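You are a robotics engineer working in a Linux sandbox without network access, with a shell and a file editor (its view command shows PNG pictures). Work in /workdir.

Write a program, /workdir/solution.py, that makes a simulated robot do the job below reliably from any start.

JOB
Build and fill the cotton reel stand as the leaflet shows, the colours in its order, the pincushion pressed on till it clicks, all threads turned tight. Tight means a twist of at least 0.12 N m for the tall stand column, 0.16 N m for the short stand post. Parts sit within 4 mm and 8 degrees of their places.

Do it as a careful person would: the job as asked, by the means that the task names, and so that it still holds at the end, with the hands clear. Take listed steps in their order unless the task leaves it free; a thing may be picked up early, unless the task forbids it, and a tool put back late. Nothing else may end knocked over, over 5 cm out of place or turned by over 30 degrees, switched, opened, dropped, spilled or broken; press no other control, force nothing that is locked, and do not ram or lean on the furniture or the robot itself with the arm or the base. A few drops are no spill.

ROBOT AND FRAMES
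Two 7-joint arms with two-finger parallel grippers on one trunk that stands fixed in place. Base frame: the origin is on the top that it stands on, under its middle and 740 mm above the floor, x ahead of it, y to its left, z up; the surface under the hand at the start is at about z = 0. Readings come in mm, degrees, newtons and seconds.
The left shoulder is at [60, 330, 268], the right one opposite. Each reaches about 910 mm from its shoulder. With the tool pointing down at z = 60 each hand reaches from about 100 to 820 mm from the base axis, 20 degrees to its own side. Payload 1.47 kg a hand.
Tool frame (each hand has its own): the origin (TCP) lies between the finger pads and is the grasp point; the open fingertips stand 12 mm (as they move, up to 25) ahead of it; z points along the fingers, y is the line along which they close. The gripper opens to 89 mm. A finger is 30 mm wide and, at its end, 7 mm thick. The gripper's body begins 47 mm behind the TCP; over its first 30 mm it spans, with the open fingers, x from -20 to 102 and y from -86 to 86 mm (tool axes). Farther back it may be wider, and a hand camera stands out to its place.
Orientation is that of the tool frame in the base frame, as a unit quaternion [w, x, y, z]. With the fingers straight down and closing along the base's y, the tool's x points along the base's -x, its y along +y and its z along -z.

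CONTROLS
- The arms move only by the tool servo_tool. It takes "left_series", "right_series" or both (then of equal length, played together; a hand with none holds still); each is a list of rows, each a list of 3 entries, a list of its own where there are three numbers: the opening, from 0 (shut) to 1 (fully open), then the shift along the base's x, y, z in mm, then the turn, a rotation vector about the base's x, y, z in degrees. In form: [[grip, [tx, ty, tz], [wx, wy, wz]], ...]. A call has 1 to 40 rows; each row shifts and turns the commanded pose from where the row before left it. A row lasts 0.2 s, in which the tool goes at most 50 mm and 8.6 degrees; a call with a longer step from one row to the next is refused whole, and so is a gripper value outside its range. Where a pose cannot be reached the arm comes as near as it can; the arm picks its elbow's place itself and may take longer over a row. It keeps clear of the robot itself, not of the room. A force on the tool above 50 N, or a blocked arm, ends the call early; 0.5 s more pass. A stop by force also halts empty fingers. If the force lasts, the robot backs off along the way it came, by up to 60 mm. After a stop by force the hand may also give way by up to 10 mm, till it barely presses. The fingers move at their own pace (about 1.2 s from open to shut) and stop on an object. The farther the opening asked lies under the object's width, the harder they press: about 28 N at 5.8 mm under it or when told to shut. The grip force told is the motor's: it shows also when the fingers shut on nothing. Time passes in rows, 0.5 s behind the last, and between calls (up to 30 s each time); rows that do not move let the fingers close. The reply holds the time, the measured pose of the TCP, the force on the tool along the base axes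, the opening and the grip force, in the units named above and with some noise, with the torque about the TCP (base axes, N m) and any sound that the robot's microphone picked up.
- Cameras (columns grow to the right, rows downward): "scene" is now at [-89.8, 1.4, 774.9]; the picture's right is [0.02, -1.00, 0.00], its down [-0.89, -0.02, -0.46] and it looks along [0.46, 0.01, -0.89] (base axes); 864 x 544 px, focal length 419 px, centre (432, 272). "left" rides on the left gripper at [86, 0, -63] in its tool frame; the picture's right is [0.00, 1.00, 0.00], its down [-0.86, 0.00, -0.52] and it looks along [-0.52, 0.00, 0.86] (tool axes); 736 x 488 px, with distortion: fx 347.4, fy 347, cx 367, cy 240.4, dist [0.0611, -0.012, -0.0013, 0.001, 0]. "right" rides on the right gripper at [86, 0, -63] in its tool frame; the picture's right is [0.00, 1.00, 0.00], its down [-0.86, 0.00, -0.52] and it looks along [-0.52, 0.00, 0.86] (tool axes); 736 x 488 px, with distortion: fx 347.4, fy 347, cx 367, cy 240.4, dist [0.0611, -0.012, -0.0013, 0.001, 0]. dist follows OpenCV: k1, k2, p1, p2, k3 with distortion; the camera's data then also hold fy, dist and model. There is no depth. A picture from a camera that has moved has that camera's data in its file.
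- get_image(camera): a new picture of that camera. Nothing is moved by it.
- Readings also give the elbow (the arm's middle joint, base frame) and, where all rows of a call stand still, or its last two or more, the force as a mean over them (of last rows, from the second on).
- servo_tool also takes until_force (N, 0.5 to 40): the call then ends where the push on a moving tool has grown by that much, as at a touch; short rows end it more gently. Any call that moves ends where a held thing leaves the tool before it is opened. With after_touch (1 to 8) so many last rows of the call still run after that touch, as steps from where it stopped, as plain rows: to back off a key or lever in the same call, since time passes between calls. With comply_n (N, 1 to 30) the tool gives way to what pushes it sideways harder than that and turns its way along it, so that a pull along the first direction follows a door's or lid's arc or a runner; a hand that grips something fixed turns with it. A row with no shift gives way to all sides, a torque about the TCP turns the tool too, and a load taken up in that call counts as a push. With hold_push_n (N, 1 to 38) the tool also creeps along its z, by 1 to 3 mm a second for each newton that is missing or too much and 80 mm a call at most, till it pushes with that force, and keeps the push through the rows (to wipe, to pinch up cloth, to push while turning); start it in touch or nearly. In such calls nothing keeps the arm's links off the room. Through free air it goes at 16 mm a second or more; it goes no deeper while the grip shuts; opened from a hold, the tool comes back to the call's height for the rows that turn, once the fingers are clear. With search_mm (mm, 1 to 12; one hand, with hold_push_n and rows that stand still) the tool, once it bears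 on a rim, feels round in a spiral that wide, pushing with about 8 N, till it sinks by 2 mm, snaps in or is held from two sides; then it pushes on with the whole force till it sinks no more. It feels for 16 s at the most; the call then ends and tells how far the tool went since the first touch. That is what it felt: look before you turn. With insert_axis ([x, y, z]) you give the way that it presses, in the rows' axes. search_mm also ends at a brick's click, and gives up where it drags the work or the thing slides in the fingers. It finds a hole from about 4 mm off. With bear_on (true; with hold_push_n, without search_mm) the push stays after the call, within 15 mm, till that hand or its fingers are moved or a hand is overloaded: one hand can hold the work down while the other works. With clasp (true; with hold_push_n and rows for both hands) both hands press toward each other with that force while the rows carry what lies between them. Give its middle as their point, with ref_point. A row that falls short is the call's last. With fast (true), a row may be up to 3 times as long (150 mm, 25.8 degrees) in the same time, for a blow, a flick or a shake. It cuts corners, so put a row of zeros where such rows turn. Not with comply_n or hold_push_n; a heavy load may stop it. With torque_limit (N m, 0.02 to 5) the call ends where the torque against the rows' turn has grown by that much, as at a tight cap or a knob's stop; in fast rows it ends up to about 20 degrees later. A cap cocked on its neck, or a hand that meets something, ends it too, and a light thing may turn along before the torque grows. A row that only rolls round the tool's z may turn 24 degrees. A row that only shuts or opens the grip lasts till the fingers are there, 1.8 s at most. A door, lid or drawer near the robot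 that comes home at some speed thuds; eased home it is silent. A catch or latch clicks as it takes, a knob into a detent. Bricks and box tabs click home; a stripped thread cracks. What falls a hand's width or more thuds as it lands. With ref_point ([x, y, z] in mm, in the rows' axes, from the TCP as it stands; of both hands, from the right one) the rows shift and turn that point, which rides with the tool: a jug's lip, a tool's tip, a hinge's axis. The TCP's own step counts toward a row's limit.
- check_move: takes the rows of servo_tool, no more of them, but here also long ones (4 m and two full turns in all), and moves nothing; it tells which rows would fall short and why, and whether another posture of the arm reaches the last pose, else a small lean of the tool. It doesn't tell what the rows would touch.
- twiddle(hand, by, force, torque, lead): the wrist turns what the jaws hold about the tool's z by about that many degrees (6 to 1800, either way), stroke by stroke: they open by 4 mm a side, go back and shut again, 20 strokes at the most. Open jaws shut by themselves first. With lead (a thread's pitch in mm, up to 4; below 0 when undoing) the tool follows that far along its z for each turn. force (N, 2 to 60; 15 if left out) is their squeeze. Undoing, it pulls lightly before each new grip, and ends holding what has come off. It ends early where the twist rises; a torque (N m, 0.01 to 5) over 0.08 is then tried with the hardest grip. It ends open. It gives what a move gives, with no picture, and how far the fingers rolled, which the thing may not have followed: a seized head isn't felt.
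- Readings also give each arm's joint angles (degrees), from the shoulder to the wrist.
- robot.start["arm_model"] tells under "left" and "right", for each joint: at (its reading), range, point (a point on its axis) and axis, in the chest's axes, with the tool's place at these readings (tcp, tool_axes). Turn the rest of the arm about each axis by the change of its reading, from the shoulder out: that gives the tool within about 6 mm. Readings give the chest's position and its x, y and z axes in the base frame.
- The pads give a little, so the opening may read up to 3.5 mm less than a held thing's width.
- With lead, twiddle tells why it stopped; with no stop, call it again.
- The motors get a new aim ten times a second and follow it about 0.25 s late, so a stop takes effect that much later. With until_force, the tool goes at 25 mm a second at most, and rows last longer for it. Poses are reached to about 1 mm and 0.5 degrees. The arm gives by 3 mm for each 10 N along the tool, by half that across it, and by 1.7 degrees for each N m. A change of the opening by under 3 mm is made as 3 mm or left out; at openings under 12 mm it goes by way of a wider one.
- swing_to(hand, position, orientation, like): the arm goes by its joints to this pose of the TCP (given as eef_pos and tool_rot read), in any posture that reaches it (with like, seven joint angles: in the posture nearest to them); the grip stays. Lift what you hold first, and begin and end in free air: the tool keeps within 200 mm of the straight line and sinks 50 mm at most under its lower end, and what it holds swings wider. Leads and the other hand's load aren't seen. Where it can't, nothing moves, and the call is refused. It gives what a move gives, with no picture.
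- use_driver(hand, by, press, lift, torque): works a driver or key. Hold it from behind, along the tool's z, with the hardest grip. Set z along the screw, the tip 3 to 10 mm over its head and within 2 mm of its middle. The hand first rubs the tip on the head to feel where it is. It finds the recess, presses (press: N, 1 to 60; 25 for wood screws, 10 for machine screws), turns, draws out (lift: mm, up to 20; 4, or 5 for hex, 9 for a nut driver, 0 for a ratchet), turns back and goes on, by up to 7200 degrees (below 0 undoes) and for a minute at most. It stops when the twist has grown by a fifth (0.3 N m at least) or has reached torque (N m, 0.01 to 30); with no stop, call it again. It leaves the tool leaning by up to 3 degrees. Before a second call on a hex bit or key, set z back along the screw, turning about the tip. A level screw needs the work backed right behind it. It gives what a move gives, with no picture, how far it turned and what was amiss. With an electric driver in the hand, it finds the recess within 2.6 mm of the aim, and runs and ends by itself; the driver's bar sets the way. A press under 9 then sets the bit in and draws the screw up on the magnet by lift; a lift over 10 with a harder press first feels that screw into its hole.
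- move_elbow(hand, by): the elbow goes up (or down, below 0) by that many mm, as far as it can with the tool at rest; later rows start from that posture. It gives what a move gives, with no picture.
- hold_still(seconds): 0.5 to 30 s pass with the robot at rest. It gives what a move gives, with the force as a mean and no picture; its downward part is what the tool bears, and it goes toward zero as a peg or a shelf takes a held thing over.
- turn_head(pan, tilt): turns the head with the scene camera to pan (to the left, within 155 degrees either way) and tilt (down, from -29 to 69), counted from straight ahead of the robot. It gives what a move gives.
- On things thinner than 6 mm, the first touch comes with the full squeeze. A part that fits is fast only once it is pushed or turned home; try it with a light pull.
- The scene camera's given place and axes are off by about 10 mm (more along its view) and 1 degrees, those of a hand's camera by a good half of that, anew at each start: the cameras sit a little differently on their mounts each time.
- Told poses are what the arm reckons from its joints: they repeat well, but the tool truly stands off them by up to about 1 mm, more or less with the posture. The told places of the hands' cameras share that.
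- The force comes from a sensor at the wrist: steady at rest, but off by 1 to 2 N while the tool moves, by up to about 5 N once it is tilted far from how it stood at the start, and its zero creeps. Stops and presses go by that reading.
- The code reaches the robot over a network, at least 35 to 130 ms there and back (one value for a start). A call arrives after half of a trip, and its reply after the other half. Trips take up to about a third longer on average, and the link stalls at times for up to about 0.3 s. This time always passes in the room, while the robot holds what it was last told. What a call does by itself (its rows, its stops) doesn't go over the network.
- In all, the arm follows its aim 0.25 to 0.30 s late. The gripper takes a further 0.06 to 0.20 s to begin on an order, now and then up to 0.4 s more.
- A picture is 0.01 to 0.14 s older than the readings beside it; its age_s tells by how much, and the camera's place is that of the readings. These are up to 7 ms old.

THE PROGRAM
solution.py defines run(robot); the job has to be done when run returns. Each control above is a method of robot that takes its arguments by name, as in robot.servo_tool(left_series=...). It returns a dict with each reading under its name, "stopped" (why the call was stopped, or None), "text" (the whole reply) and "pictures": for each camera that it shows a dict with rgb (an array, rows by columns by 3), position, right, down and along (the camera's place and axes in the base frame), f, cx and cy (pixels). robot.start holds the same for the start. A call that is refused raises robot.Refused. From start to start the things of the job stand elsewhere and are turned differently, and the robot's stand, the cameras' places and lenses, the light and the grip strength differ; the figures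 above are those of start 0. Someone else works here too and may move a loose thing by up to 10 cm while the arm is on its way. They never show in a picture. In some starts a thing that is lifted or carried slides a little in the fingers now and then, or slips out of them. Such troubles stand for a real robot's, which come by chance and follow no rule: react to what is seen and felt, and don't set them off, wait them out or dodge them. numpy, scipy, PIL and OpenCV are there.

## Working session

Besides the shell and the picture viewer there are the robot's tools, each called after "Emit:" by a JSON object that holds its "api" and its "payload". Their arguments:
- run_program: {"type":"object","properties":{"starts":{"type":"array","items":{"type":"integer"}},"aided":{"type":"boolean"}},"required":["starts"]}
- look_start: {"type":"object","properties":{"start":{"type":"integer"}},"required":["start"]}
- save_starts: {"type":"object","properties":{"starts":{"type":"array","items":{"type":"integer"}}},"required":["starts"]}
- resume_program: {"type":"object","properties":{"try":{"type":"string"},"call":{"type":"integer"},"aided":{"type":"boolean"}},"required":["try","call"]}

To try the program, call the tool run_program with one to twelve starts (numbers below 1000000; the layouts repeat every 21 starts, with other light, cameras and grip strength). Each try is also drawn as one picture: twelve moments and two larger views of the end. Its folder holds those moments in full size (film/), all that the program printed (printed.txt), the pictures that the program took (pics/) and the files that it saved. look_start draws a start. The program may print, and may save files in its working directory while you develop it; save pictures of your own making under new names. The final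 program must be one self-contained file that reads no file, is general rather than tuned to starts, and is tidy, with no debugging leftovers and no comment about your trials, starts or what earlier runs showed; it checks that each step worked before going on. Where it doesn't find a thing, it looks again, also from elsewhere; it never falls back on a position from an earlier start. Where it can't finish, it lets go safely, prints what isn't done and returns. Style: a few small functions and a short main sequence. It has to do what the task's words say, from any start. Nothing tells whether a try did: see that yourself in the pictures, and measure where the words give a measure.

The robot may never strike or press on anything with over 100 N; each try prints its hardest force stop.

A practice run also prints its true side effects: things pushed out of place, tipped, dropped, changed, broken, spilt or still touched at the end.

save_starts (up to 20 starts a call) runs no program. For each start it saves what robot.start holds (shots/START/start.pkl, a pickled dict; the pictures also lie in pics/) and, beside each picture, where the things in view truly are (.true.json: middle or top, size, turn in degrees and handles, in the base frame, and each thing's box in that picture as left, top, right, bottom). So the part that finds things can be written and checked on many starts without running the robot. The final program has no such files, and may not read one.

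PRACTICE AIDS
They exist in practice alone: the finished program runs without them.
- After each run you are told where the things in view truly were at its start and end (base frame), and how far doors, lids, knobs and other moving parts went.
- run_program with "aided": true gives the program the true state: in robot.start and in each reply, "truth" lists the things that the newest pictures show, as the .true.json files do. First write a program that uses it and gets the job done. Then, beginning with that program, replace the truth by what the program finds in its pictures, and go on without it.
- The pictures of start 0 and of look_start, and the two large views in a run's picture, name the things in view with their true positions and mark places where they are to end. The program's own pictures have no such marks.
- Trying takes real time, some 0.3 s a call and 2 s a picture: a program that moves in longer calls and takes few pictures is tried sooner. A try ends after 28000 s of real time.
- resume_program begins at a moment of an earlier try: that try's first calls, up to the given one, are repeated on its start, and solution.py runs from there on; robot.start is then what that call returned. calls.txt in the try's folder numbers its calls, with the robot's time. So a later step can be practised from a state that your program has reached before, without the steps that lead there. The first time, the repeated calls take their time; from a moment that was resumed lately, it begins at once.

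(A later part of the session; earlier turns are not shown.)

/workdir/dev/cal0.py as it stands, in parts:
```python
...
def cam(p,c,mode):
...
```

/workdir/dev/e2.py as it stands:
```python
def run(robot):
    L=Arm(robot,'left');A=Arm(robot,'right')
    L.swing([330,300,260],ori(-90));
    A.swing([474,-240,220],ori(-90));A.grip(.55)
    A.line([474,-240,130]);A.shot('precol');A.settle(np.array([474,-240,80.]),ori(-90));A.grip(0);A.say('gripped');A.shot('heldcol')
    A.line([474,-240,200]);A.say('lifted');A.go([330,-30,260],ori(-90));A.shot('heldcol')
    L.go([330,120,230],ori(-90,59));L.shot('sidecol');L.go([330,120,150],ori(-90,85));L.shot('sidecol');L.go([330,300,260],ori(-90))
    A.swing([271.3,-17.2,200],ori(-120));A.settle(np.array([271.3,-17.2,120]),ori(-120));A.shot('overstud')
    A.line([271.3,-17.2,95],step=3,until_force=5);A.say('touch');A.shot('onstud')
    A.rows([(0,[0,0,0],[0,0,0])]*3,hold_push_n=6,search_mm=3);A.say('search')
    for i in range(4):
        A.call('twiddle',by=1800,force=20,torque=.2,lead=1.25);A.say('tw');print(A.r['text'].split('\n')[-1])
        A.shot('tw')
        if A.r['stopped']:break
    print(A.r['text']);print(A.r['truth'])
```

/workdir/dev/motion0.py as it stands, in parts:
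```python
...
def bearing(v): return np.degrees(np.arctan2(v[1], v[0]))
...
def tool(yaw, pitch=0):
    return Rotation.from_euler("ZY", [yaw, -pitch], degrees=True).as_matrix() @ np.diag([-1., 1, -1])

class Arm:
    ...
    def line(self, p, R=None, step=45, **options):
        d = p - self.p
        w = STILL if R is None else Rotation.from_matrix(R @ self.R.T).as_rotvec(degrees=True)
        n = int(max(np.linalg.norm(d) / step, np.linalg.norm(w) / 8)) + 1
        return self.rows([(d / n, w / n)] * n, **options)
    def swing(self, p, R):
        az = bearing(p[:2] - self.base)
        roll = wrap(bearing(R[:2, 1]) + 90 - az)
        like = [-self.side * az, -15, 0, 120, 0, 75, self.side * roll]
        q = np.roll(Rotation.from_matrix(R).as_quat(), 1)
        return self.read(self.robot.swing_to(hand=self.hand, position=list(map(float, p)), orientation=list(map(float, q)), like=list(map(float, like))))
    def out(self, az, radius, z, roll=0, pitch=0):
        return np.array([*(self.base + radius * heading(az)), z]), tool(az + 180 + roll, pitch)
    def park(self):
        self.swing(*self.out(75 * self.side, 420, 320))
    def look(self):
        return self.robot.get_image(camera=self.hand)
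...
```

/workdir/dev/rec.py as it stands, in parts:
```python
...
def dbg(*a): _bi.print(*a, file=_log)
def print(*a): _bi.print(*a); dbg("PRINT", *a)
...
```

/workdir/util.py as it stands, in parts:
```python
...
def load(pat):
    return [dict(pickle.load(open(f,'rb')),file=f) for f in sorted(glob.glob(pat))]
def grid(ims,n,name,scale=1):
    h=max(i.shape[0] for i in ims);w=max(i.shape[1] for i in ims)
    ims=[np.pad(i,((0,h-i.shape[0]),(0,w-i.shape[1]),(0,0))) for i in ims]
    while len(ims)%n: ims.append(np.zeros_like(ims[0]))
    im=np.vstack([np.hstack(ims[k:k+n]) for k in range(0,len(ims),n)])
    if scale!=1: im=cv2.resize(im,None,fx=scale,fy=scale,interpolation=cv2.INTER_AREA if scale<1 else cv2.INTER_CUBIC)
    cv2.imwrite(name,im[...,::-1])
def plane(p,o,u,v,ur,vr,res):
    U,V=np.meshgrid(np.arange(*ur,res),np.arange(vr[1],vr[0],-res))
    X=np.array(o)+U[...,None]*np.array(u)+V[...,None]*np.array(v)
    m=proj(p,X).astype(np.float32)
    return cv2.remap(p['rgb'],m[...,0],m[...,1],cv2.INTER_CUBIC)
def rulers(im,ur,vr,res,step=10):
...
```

View /workdir/tmp/a.png

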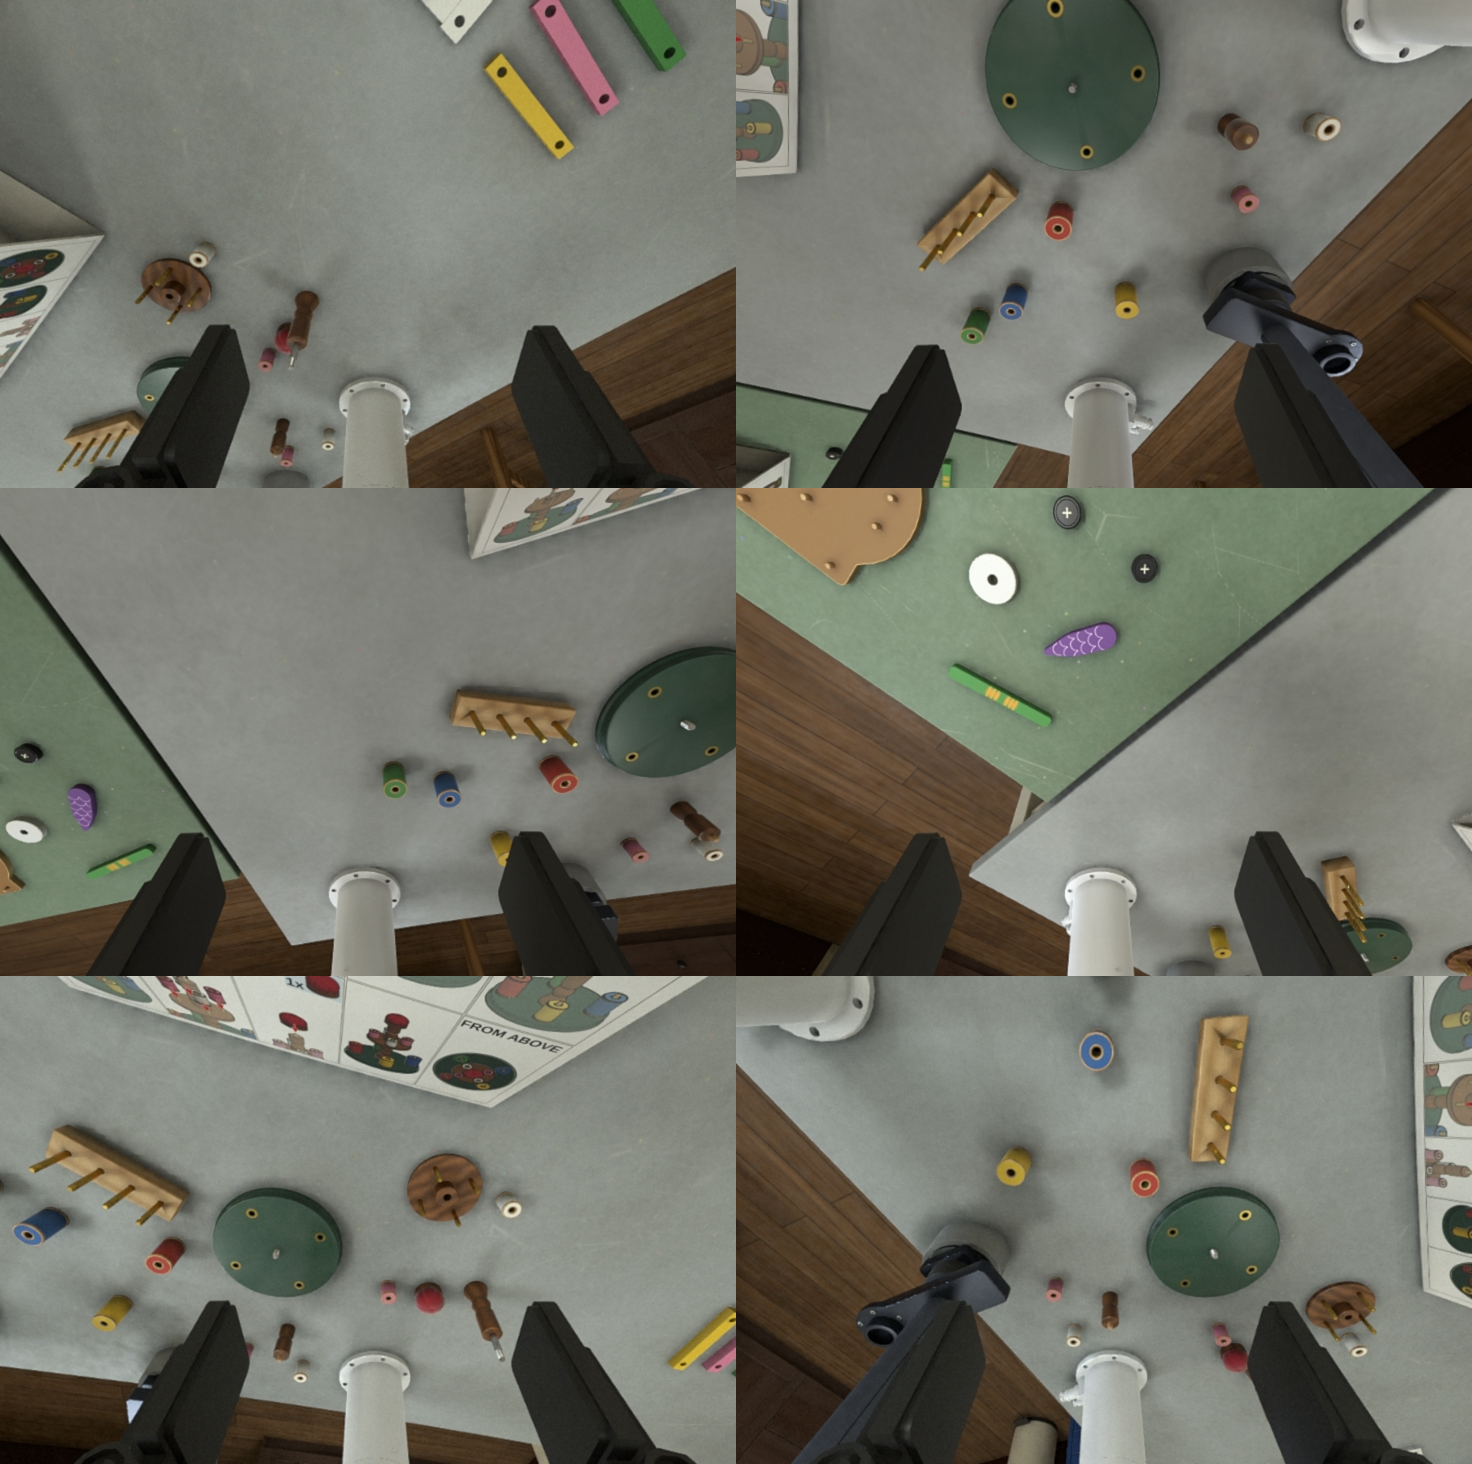

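View /workdir/tmp/b.png

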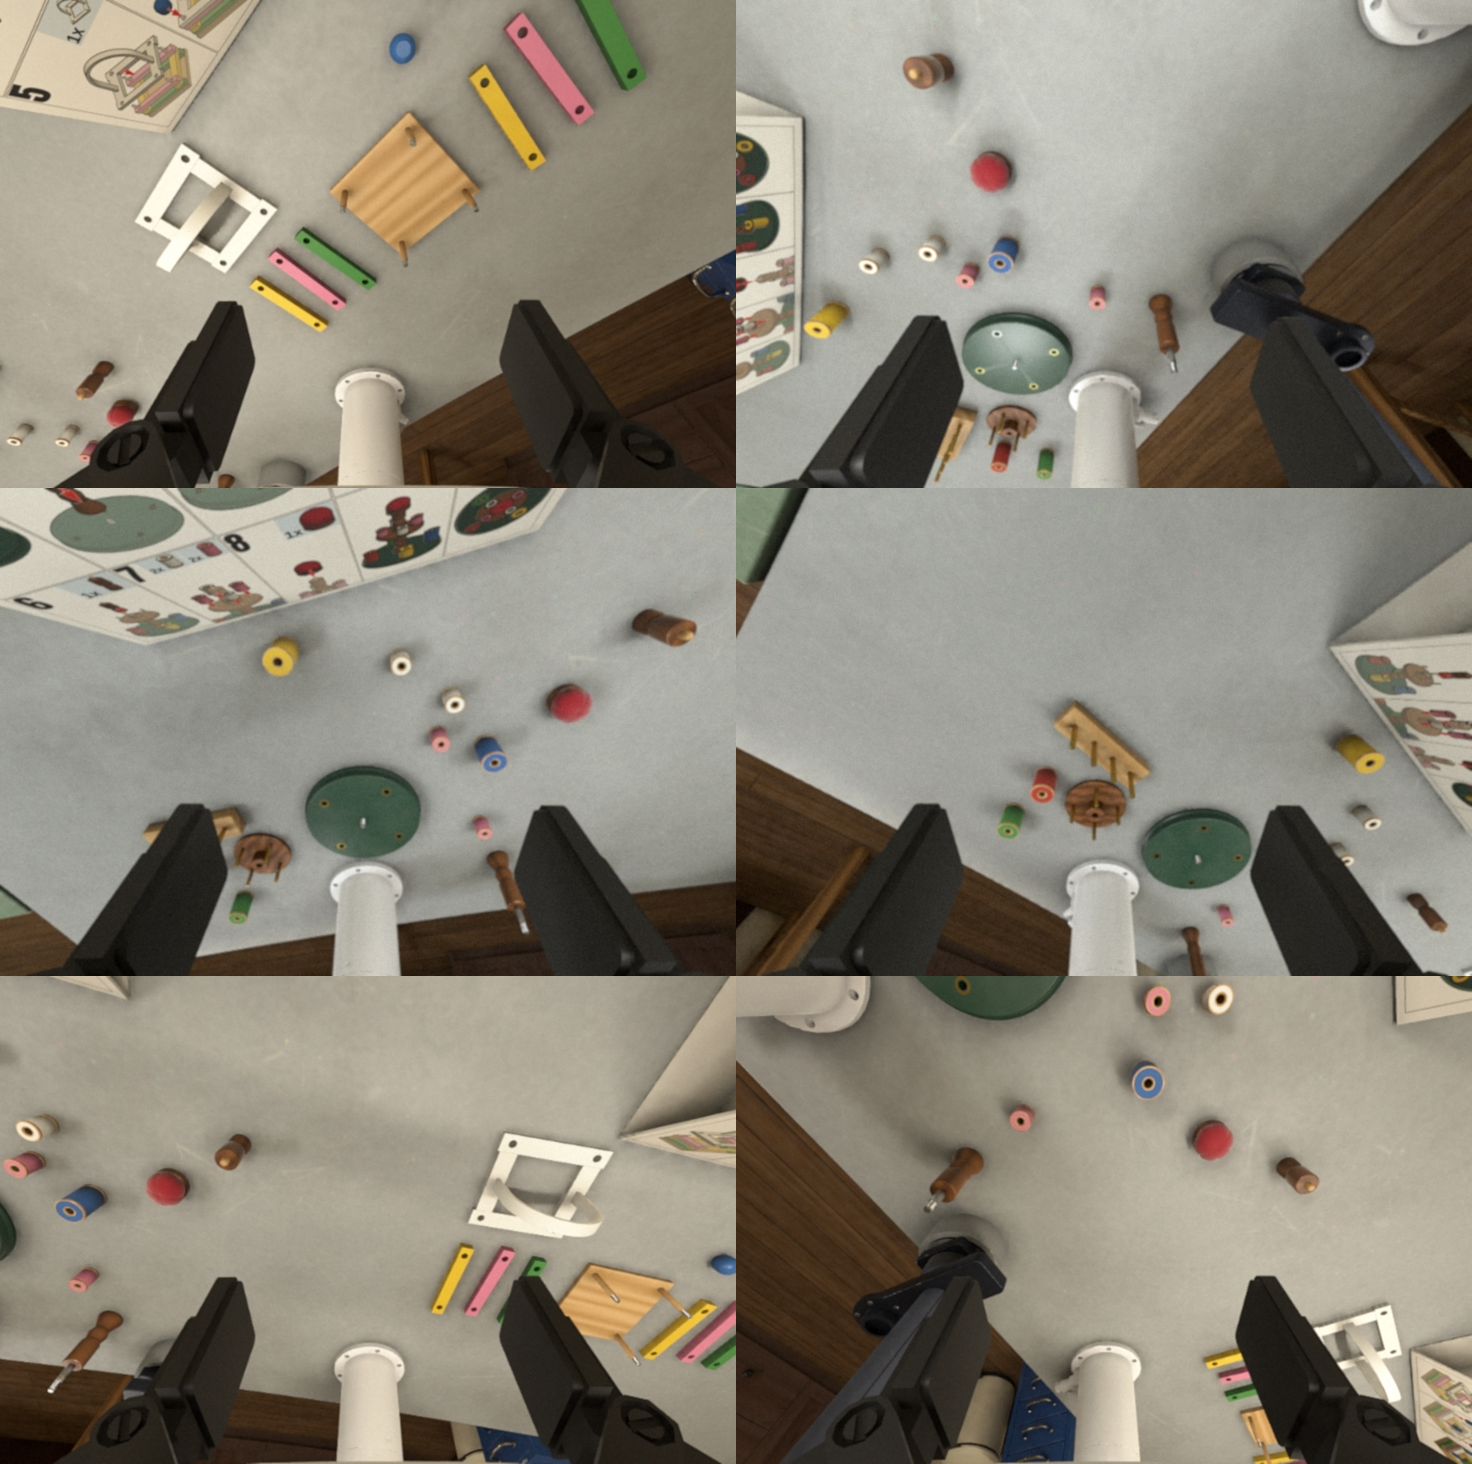

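```bash
cd /workdir; cat > dev/x_reach.py <<'E'
def chk(a,p,R):
    d=np.array(p,float)-a.p; w=Rotation.from_matrix(R@a.R.T).as_rotvec(degrees=True)
    r=a.robot._r.check_move(**{a.hand+'_series':[[.5,list(map(float,d)),list(map(float,w))]]})
    t=r['text']
    return ('Y' if 'every row' in t else 'a' if 'another posture' in t else 'l' if 'turned by' in t else 'n'),r
def tryswing(a,*v):
    try: a.swing(*a.out(*v)); dbg('OK',v)
    except a.robot.Refused: dbg('NO',v,chk(a,*a.out(*v))[1]['text'])
def experiment(robot):
    L,R=Arm(robot,'left'),Arm(robot,'right')
    R.swing(*R.out(-45,475,330));L.park()
    for v in ((74.5,600,300,-110),(74.5,600,300,0),(74.5,600,300,110),(74.5,560,300,-110),(74.5,643,230,0),(74.5,643,230,-90),(79,676,200,0),(79,676,200,56),(72,698,200,-27),(60,600,300,-110)):
        R.swing(*R.out(60,475,330))
        tryswing(R,*v)
    dbg({k:v for k,v in chk(R,*R.out(60,900,330))[1].items()})
    R.swing(*R.out(60,475,330));R.park()
    L.swing(*L.out(-20,330,300))
    for z in (44,150,230,330):
      for pitch in (0,15,30):
        dbg('z',z,'pitch',pitch,''.join(chk(L,*L.out(-20,r,z,0,pitch))[0] for r in range(90,260,15)))
E
cat dev/motion0.py dev/rec.py dev/x_reach.py > solution.py
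```

```text
(no output)
```

Emit:
{"api": "run_program", "payload": {"starts": [2], "aided": true}}

```text
start 2: the program ran to its end; ended at 45 s after 177 calls; force stops 0; side effects: none; picture: runs/015_start2/film.png
truly, at the start (base frame, mm): iron stand foot middle [232.0, 290.0, 16.0], turned 179.0 degrees; brass reel pin middle [273.0, 592.0, 37.0], turned 89.0 degrees; brass reel pin middle [272.0, 558.0, 37.0], turned 89.0 degrees; brass reel pin middle [272.0, 524.0, 37.0], turned 89.0 degrees; brass reel pin middle [271.0, 490.0, 37.0], turned 89.0 degrees; large cotton reel middle [308.0, 102.0, 21.0], turned 45.0 degrees; large cotton reel middle [88.0, 548.0, 21.0], turned 154.0 degrees; large cotton reel middle [175.0, 559.0, 21.0], turned -144.0 degrees; large cotton reel middle [498.0, 311.0, 21.0], turned 162.0 degrees; upper tier plate middle [186.0, 472.0, 21.0], turned 177.0 degrees; small cotton reel middle [455.0, 187.0, 14.0], turned -167.0 degrees; small cotton reel middle [342.0, 160.0, 14.0], turned 80.0 degrees; small cotton reel middle [393.0, 137.0, 14.0], turned 141.0 degrees; tall stand column middle [77.0, 103.0, 61.0], turned -82.0 degrees; short stand post middle [427.0, -73.0, 31.0], turned 39.0 degrees; pincushion middle [353.0, 5.0, 18.0], turned 111.0 degrees
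truly, at the end (base frame, mm): iron stand foot middle [232.0, 290.0, 16.0], turned 179.0 degrees; brass reel pin middle [273.0, 592.0, 37.0], turned 89.0 degrees; brass reel pin middle [272.0, 558.0, 37.0], turned 89.0 degrees; brass reel pin middle [272.0, 524.0, 37.0], turned 89.0 degrees; brass reel pin middle [271.0, 490.0, 37.0], turned 89.0 degrees; large cotton reel middle [308.0, 102.0, 21.0], turned 45.0 degrees; large cotton reel middle [88.0, 548.0, 21.0], turned 154.0 degrees; large cotton reel middle [175.0, 559.0, 21.0], turned -144.0 degrees; large cotton reel middle [498.0, 311.0, 21.0], turned 162.0 degrees; upper tier plate middle [186.0, 472.0, 21.0], turned 177.0 degrees; small cotton reel middle [455.0, 187.0, 14.0], turned -167.0 degrees; small cotton reel middle [342.0, 160.0, 14.0], turned 80.0 degrees; small cotton reel middle [393.0, 137.0, 14.0], turned 141.0 degrees; tall stand column middle [77.0, 103.0, 61.0], turned -82.0 degrees; short stand post middle [427.0, -73.0, 31.0], turned 39.0 degrees; pincushion middle [353.0, 5.0, 18.0], turned 111.0 degrees
```

```bash
cd /workdir; grep -v "swing r \[ *29[67]" runs/015*/log.txt | cut -c1-700
```

```text
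wall start 07:20:56
   #1 t3 swing r [ 395.3 -666.2  330.3] f [ 0.2  0.3 -0.3] tz 0.00 w 88.9    [ -7  -1 -38 101  -1  80   1]
   #2 t7 swing l [168.4 735.7 319.9] f [ 0.  -0.1  0.2] tz 0.00 w 88.9    [-76 -12   0 114   0  77   0]
   #3 t9 swing r [295.9  82.9 329.9] f [0.2 0.4 0.2] tz 0.01 w 88.9    [ 42  -1  18 101   0  80   0]
   REFUSED swing_to it found no way there; nothing moved
NO (74.5, 600, 300, -110) right hand would fall short: row 1 (row 1: the arm would meet the other arm; short by 8.0 mm and 4.0 degrees; no clear posture reaches the last pose from here; it does with the tool turned by [9.0, 12.0, 0.0] degrees about the base axes)
   REFUSED swing_to it found no way there; nothing moved
NO (74.5, 600, 300, 0) right hand would fall short: row 1 (row 1: the arm would meet the other arm; short by 48.0 mm and 4.0 degrees; no clear posture reaches the last pose from here)
   REFUSED swing_to it found no way there; nothing moved
NO (74.5, 600, 300, 110) right hand would fall short: row 1 (row 1: the arm would meet the other arm; short by 68.0 mm and 45.0 degrees; no clear posture reaches the last pose from here; it does with the tool turned by [20.0, 23.0, 0.0] degrees about the base axes)
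   #7 t16 swing r [209.3 209.9 300.1] f [-0.1  0.   0.2] tz 0.01 w 88.9    [ 71  17   5  84  -1  80 111]
OK (74.5, 560, 300, -110)
   REFUSED swing_to it found no way there; nothing moved
NO (74.5, 643, 230, 0) right hand would fall short: row 1 (row 1: the arm would meet the other arm; short by 80.0 mm and 5.0 degrees; no clear posture reaches the last pose from here)
   REFUSED swing_to it found no way there; nothing moved
NO (74.5, 643, 230, -90) right hand would fall short: row 1 (row 1: the arm would meet the other arm; short by 42.0 mm and 13.0 degrees; no clear posture reaches the last pose from here; it does with the tool turned by [26.0, 15.0, 0.0] degrees about the base axes)
   REFUSED swing_to it found no way there; nothing moved
NO (79, 676, 200, 0) right hand would fall short: row 1 (row 1: the arm would meet the other arm; short by 144.0 mm and 9.0 degrees; no clear posture reaches the last pose from here)
   REFUSED swing_to it found no way there; nothing moved
NO (79, 676, 200, 56) right hand would fall short: row 1 (row 1: the arm would meet the other arm; short by 117.0 mm and 29.0 degrees; no clear posture reaches the last pose from here)
   #13 t24 swing r [275.9 333.9 199.7] f [ 0.1 -0.1  0.1] tz 0.01 w 88.9    [72 60  1 31 -1 90 27]
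OK (72, 698, 200, -27)
   #15 t29 swing r [359.8 190.  299.7] f [-0.2 -0.2 -0.2] tz 0.01 w 88.9    [ 66  26  -8  71   4  84 108]
OK (60, 600, 300, -110)
{'stopped': None, 'text': 'right hand would fall short: row 1 (row 1: the arm is stretched; short by 241.0 mm and 88.0 degrees; no clear posture reaches the last pose from here)', 'right hand would fall short': 'row 1 (row 1: the arm is stretched; short by 241.0 mm and 88.0 degrees; no clear posture reaches the last pose from here)', 'truth': [{'name': 'iron stand foot', 'centre': [232.0, 290.0, 16.0], 'size': [174.0, 174.0, 32.0], 'yaw': 179.0, 'tilt': 0, 'foot_top_z': [0.0, 32.0]}, {'name': 'brass reel pin', 'centre': [273.0, 592.0, 37.0], 'size': [7.0, 7.0, 64.0], 'yaw': 89.0, 'tilt': 0, 'foot_top_z': [5.0, 69.0]}, {'name': 'brass reel pin', 'centre': [272.0, 558.0, 37.0], 'size': [7.0, 7
   #17 t36 swing r [ 168.2 -736.1  320.3] f [ 0.1 -0.1  0.1] tz 0.02 w 88.9    [-76 -12   1 114   0  77   0]
   #18 t38 swing l [369.3 217.2 300.4] f [ 0.  -0.2  0.2] tz 0.00 w 88.9    [ 19 -29   1 132   0  77   0]
z 44 pitch 0 lllaaaYYYYYY
z 44 pitch 15 lYYYYYYYYYYY
z 44 pitch 30 YYYYYYYYYYYY
z 150 pitch 0 lllYYYYYYYYY
z 150 pitch 15 lYYYYYYYYYYY
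z 150 pitch 30 YYYYYYYYYYYY
z 230 pitch 0 lYYYYYYYYYYY
z 230 pitch 15 YYYYYYYYYYYY
z 230 pitch 30 YYYYYYYYYYYY
z 330 pitch 0 YYYYYYYYYYYY
z 330 pitch 15 YYYYYYYYYYYY
z 330 pitch 30 YYYYYYYYYYYY
wall 35.02827286720276 cpu 0.79209654
```

```bash
cd /workdir; cat > dev/x_reach.py <<'E'
def chk(a,p,R):
    d=np.array(p,float)-a.p; w=Rotation.from_matrix(R@a.R.T).as_rotvec(degrees=True)
    r=a.robot._r.check_move(**{a.hand+'_series':[[.5,list(map(float,d)),list(map(float,w))]]})
    t=r['text']
    return ('Y' if 'every row' in t else 'a' if 'another posture' in t else 'l' if 'turned by' in t else 'n'),r
def experiment(robot):
    L,R=Arm(robot,'left'),Arm(robot,'right')
    R.swing(*R.out(-45,475,330));L.park();R.swing(*R.out(65,560,260))
    for az,r in ((75,420),(90,560),(120,520),(45,560)):
        L.swing(*L.out(az,r,330))
        for name,p in (('centre',[232,290,230]),('centre',[232,290,100]),('hole',[188,334,69]),('hole',[188,334,140]),('hole2',[188,246,69]),('sm',[209,313,160])):
            dbg(az,r,name,p[2],''.join(chk(R,p,tool(c+180))[0] for c in range(-90,225,30)))
    R.swing(*R.out(60,475,330));R.park()
    L.swing(*L.out(-10,260,260))
    dbg('cam az -150..150')
    for pitch in (0,15,-15,30):
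        for name,p in (('centre',[232,290,230]),('centre',[232,290,100]),('hole',[188,334,64]),('hole2',[188,246,64]),('sm',[209,313,147]),('sm2',[209,267,147])):
            dbg(pitch,name,p[2],''.join(chk(L,p,tool(c+180,pitch))[0] for c in range(-150,151,30)))
E
cat dev/motion0.py dev/rec.py dev/x_reach.py > solution.py
```

```text
(no output)
```

Emit:
{"api": "run_program", "payload": {"starts": [2]}}

```text
start 2: the program ran to its end; ended at 51 s after 538 calls; force stops 0; side effects: none; picture: runs/016_start2/film.png
truly, at the start (base frame, mm): iron stand foot middle [232.0, 290.0, 16.0], turned 179.0 degrees; brass reel pin middle [273.0, 592.0, 37.0], turned 89.0 degrees; brass reel pin middle [272.0, 558.0, 37.0], turned 89.0 degrees; brass reel pin middle [272.0, 524.0, 37.0], turned 89.0 degrees; brass reel pin middle [271.0, 490.0, 37.0], turned 89.0 degrees; large cotton reel middle [308.0, 102.0, 21.0], turned 45.0 degrees; large cotton reel middle [88.0, 548.0, 21.0], turned 154.0 degrees; large cotton reel middle [175.0, 559.0, 21.0], turned -144.0 degrees; large cotton reel middle [498.0, 311.0, 21.0], turned 162.0 degrees; upper tier plate middle [186.0, 472.0, 21.0], turned 177.0 degrees; small cotton reel middle [455.0, 187.0, 14.0], turned -167.0 degrees; small cotton reel middle [342.0, 160.0, 14.0], turned 80.0 degrees; small cotton reel middle [393.0, 137.0, 14.0], turned 141.0 degrees; tall stand column middle [77.0, 103.0, 61.0], turned -82.0 degrees; short stand post middle [427.0, -73.0, 31.0], turned 39.0 degrees; pincushion middle [353.0, 5.0, 18.0], turned 111.0 degrees
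truly, at the end (base frame, mm): iron stand foot middle [232.0, 290.0, 16.0], turned 179.0 degrees; brass reel pin middle [273.0, 592.0, 37.0], turned 89.0 degrees; brass reel pin middle [272.0, 558.0, 37.0], turned 89.0 degrees; brass reel pin middle [272.0, 524.0, 37.0], turned 89.0 degrees; brass reel pin middle [271.0, 490.0, 37.0], turned 89.0 degrees; large cotton reel middle [308.0, 102.0, 21.0], turned 45.0 degrees; large cotton reel middle [88.0, 548.0, 21.0], turned 154.0 degrees; large cotton reel middle [175.0, 559.0, 21.0], turned -144.0 degrees; large cotton reel middle [498.0, 311.0, 21.0], turned 162.0 degrees; upper tier plate middle [186.0, 472.0, 21.0], turned 177.0 degrees; small cotton reel middle [455.0, 187.0, 14.0], turned -167.0 degrees; small cotton reel middle [342.0, 160.0, 14.0], turned 80.0 degrees; small cotton reel middle [393.0, 137.0, 14.0], turned 141.0 degrees; tall stand column middle [77.0, 103.0, 61.0], turned -82.0 degrees; short stand post middle [427.0, -73.0, 31.0], turned 39.0 degrees; pincushion middle [353.0, 5.0, 18.0], turned 111.0 degrees
```

```bash
cd /workdir; cat runs/016*/log.txt | cut -c1-200
```

```text
wall start 07:23:11
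   #1 t3 swing r [ 395.7 -666.2  330.2] f [0.  0.3 0. ] tz 0.01 w 88.9    [ -7  -1 -38 101  -1  80   1]
   #2 t7 swing l [168.  736.2 320.4] f [-0.1 -0.1  0.1] tz 0.00 w 88.9    [-76 -11   0 114   0  78   0]
   #3 t10 swing r [298.3 177.2 259.9] f [0.1 0.  0. ] tz 0.01 w 88.9    [62 17  3 90 -1 73  0]
   #4 t11 swing l [168.5 735.9 330.3] f [-0.1 -0.2 -0.1] tz -0.01 w 88.9    [-76 -12   0 112   0  79   0]
75 420 centre 230 nllllnnlnnl
75 420 centre 100 lllllllllll
75 420 hole 69 nnlllnnnlnl
75 420 hole 140 nnnnnnnnnnn
75 420 hole2 69 lllllllllll
75 420 sm 160 nnnnlnnnnnn
   #5 t16 swing l [ 61. 890. 330.] f [0.2 0.1 0. ] tz -0.01 w 88.9    [-88  17  -2  79   1  84   0]
90 560 centre 230 nlllnnnnnln
90 560 centre 100 YYYYlllYaaa
90 560 hole 69 nnlllnnnlnl
90 560 hole 140 nnnnnnnnnnn
90 560 hole2 69 YYYlllYllaa
90 560 sm 160 nllnlnnlnnl
   #6 t21 swing l [-200.1  779.2  330.5] f [-0.4 -0.2  0.1] tz -0.01 w 88.9    [-116    8   -4   91    1   81    0]
120 520 centre 230 YYYYllYllYY
120 520 centre 100 YYYYYYYYYYY
120 520 hole 69 nnlllnnnlnl
120 520 hole 140 nlllnnnnnnn
120 520 hole2 69 YYYYYlYllaY
120 520 sm 160 lllllnllnll
   #7 t27 swing l [454.8 726.9 330.1] f [ 0.  -0.1  0.2] tz 0.00 w 88.9    [-45  17   0  79   0  84   0]
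45 560 centre 230 nlllllnlnnl
45 560 centre 100 aYYYYYYYYYa
45 560 hole 69 nnlllnnnlnl
45 560 hole 140 nlllnlnllnn
45 560 hole2 69 lllllllllll
45 560 sm 160 nlllllnllnn
   #8 t32 swing r [297.2  80.8 330.3] f [-0.1 -0.1  0.1] tz 0.00 w 88.9    [ 58  -1   2 101   0  80   0]
   #9 t35 swing r [ 168.3 -735.6  320.2] f [ 0.  -0.1  0.1] tz 0.01 w 88.9    [-76 -12   1 114   0  78   0]
   #10 t38 swing l [316.4 285.3 260.1] f [ 0.  -0.4  0. ] tz 0.00 w 88.9    [ 10 -44   0 148   0  76   0]
cam az -150..150
0 centre 230 YYYYYYYYYYY
0 centre 100 YYYYYYYYYYY
0 hole 64 lnnnalannnl
0 hole2 64 alaaaaalall
0 sm 147 YYYYYYYYYYY
0 sm2 147 YYYYYYYYYYl
15 centre 230 YYYYYYYYYYY
15 centre 100 aYYYYYYYYal
15 hole 64 lnnnYYYnnnl
15 hole2 64 lYYYYYYlall
15 sm 147 YYYYYYYYYYl
15 sm2 147 YYYYYYYYYYl
-15 centre 230 YYYYYYYYYYY
-15 centre 100 YYYaaaaYYYY
-15 hole 64 lnnnlllnnnl
-15 hole2 64 YlallalYYYY
-15 sm 147 YYlYalYYYYY
-15 sm2 147 YYYYaYYYYYY
30 centre 230 YYYYYYYYYYl
30 centre 100 aYYYYYYYYal
30 hole 64 lnnnYYYlnnl
30 hole2 64 lYYYYYYllln
30 sm 147 llYYYYYYYll
30 sm2 147 YYYYYYYYYan
wall 132.31802105903625 cpu 1.479672819
```

```bash
cd /workdir; python3 -c "
from util import *
P=load('runs/005_start0/grip*')
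for p in P: print(p['file'],p['p'],np.round(p['R'][:,2],2),p['w'])
grid([p['rgb'] for p in P],3,'tmp/a.png',.66)
"; grep -n -B2 -A12 grip dev/e2.py | tail -40
```

```text
runs/005_start0/gripA_r028.pkl [ 330.1 -299.9  259. ] [ 0.    0.86 -0.51] 88.7
runs/005_start0/gripA_r029.pkl [ 330.1 -299.9  259. ] [ 0.    0.86 -0.51] 88.7
runs/005_start0/gripA_r030.pkl [ 330.1 -299.9  259. ] [ 0.    0.86 -0.51] 88.7
runs/005_start0/gripA_r031.pkl [ 330.1 -299.9  259. ] [ 0.    0.86 -0.51] 88.7
runs/005_start0/gripA_r032.pkl [ 330.1 -299.9  259. ] [ 0.    0.86 -0.51] 88.7
runs/005_start0/gripA_r033.pkl [ 330.1 -299.9  259. ] [ 0.    0.86 -0.51] 88.7
runs/005_start0/gripB_r034.pkl [ 330.1 -299.9  259. ] [ 0.    0.86 -0.51] 88.7
runs/005_start0/gripB_r035.pkl [ 330.1 -299.9  259. ] [ 0.    0.86 -0.51] 88.7
2-    L=Arm(robot,'left');A=Arm(robot,'right')
3-    L.swing([330,300,260],ori(-90));
4:    A.swing([474,-240,220],ori(-90));A.grip(.55)
5:    A.line([474,-240,130]);A.shot('precol');A.settle(np.array([474,-240,80.]),ori(-90));A.grip(0);A.say('gripped');A.shot('heldcol')
6-    A.line([474,-240,200]);A.say('lifted');A.go([330,-30,260],ori(-90));A.shot('heldcol')
7-    L.go([330,120,230],ori(-90,59));L.shot('sidecol');L.go([330,120,150],ori(-90,85));L.shot('sidecol');L.go([330,300,260],ori(-90))
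8-    A.swing([271.3,-17.2,200],ori(-120));A.settle(np.array([271.3,-17.2,120]),ori(-120));A.shot('overstud')
9-    A.line([271.3,-17.2,95],step=3,until_force=5);A.say('touch');A.shot('onstud')
10-    A.rows([(0,[0,0,0],[0,0,0])]*3,hold_push_n=6,search_mm=3);A.say('search')
11-    for i in range(4):
12-        A.call('twiddle',by=1800,force=20,torque=.2,lead=1.25);A.say('tw');print(A.r['text'].split('\n')[-1])
13-        A.shot('tw')
14-        if A.r['stopped']:break
15-    print(A.r['text']);print(A.r['truth'])
```

View /workdir/tmp/a.png

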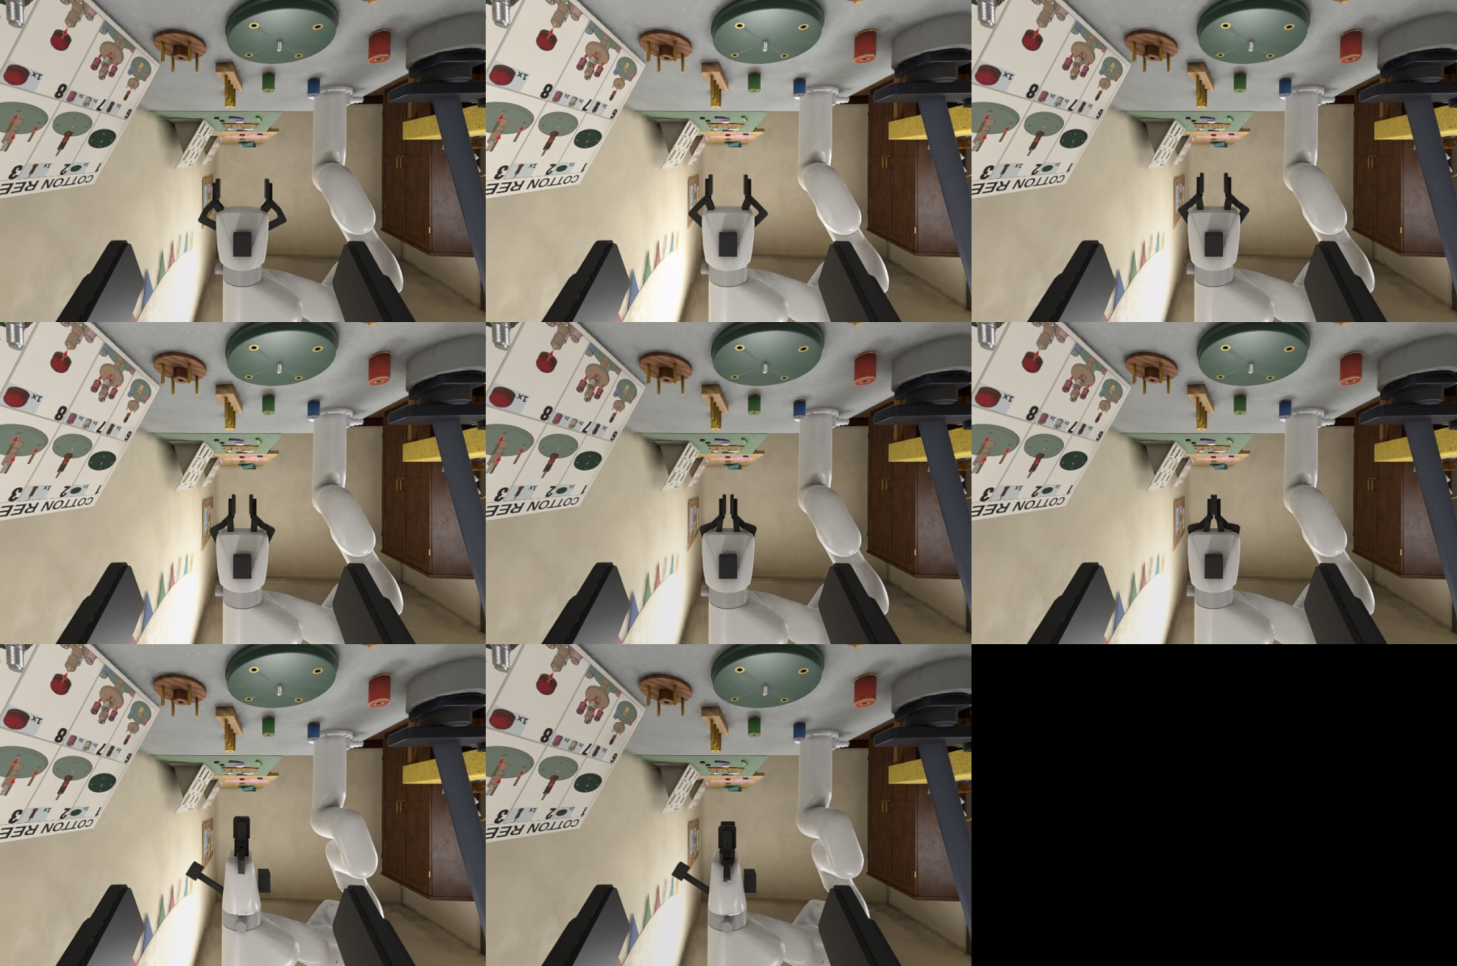

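```bash
cd /workdir; grep -n -B4 -A4 gripA runs/005_start0/solution.py | tail -14; python3 - <<'E'
import sys; sys.path.insert(0,'dev')
from cal0 import *
C=pickle.load(open('tmp/cal1.pkl','rb'))
P=[cam(p,C['r',0],0) for p in load('runs/005_start0/grip*')]
import re
print([l for l in open('runs/005_start0/printed.txt') if l.startswith(('left','swing'))][-6:])
E
```

```text
81-    # gripper geometry
82-    L.go([330,60,260],ori(-90))
83-    Rr.go([330,-300,260],ori(90,59))
84-    for g in (1,.7,.45,.3,.1,0):
85:        L.grip(g);print(g,L.w);Rr.shot('gripA')
86-    L.grip(.3);L.go([330,60,260],ori(180));Rr.shot('gripB')
87-    L.grip(1);Rr.shot('gripB')
88-    print(L.r['text'])
['left_torque: [0.05, -0.01, -0.01]\n', 'left_grip_width: 88.4\n', 'left_grip_force: 0.1\n', 'left_joint angles: [8.8, -21.5, 31.7, 129.5, 11.9, 69.5, 34.8]\n', 'left_elbow: [-9.0, 313.0, 557.0]\n', "left joints allow a turn about the tool's z of: [220.0, -170.0]\n"]
```

```bash
cd /workdir; python3 - <<'E'
import sys; sys.path.insert(0,'dev')
from cal0 import *
C=pickle.load(open('tmp/cal1.pkl','rb'))
P=[cam(p,C['r',0],0) for p in load('runs/005_start0/grip*')]
ims=[]
for k in (0,2,3,4,6):
    ur=(-100,100) if k<6 else (-70,130);vr=(-30,170)
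    im=plane(P[k],[330,60,260],[1,0,0],[0,0,1],ur,vr,.4)
    im=(255*(im/255.)**.6).astype(np.uint8)
    ims.append(rulers(im,ur,vr,.4,20))
grid(ims,3,'tmp/a.png')
E
```

```text
(no output)
```

View /workdir/tmp/a.png

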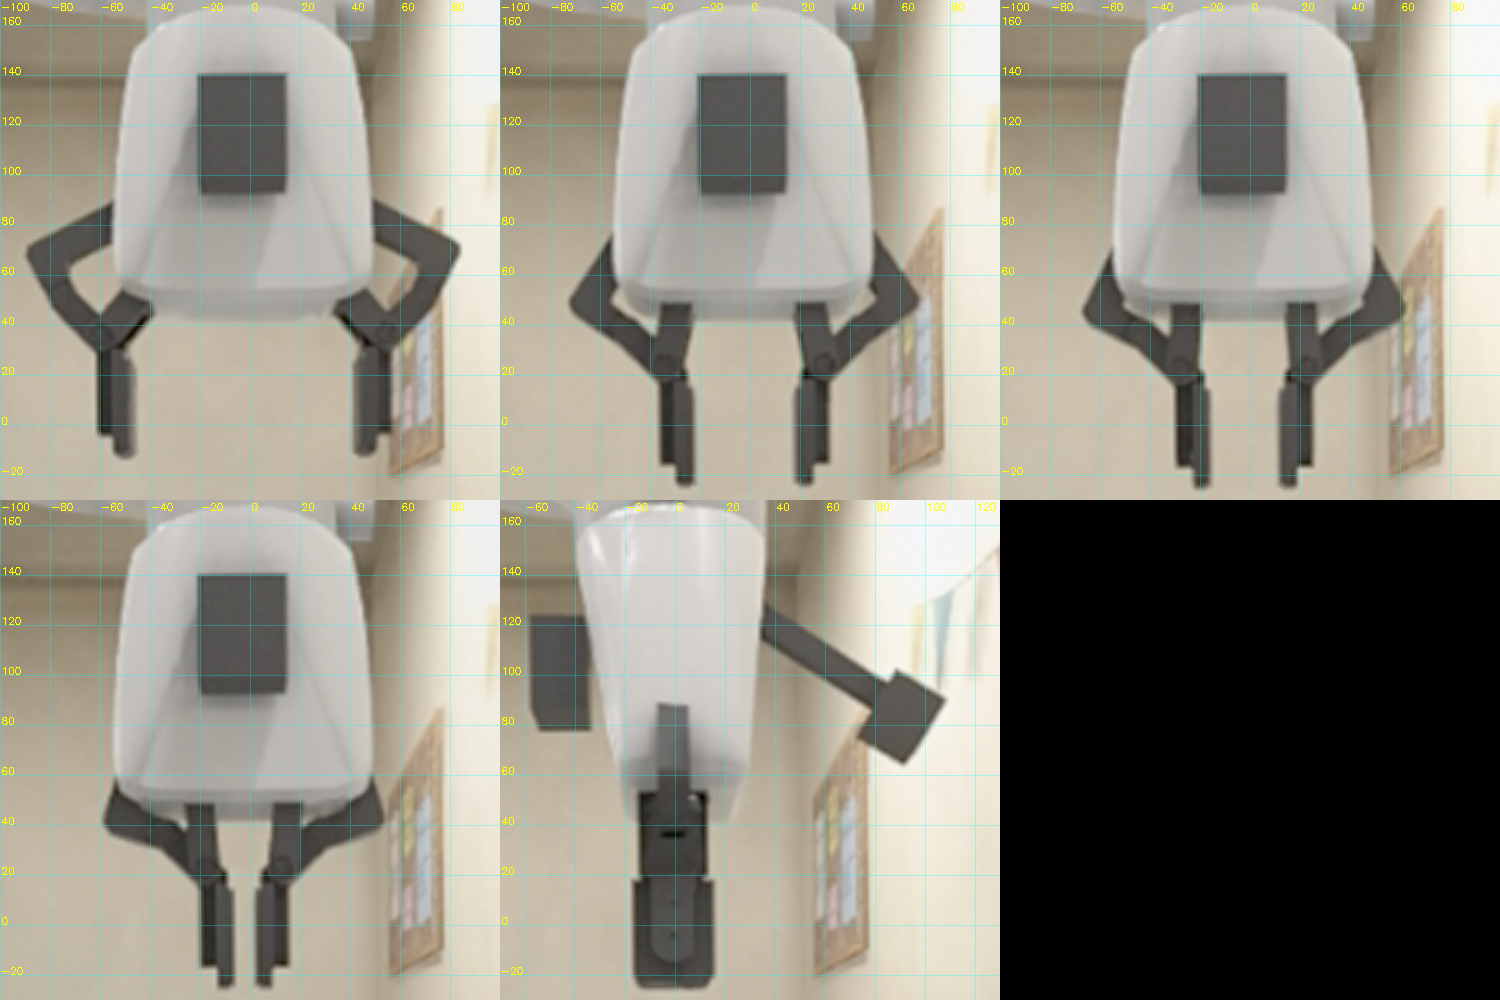

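```bash
cd /workdir; cat > dev/x_survey.py <<'E'
def experiment(robot):
    L,R=Arm(robot,'left'),Arm(robot,'right')
    T=list(robot.start['truth'])
    robot.tag='_s'
    for a,azs in ((R,[35]),(L,[-60,-12,35])):
        for az in azs:
            a.swing(*a.out(az*a.side,410,330,0,-15)); a.look(); T+=robot.truth
    L.park()
    for az in (-12,-60):
        R.swing(*R.out(az*R.side,410,330,0,-15)); R.look(); T+=robot.truth
    c=np.array([t for t in T if 'foot' in t['name']][0]['centre'][:2])
    robot.tag='_c'
    for a in (R,L):
        d=c-a.base; az=bearing(d); r=np.clip(np.linalg.norm(d),240,530)
        a.swing(*a.out(az,r,300,-110))
        for roll,z,pitch in ((-110,280,0),(-55,170,0),(0,260,-20),(0,170,0),(55,170,0),(110,170,0),(110,280,0)):
            a.line(*a.out(az,r,z,roll,pitch)); a.look(); T+=robot.truth
        if a is R: a.park()
    _pk.dump(T,open('truth.pkl','wb'))
E
cat dev/motion0.py dev/rec.py dev/x_survey.py > solution.py
```

```text
(no output)
```

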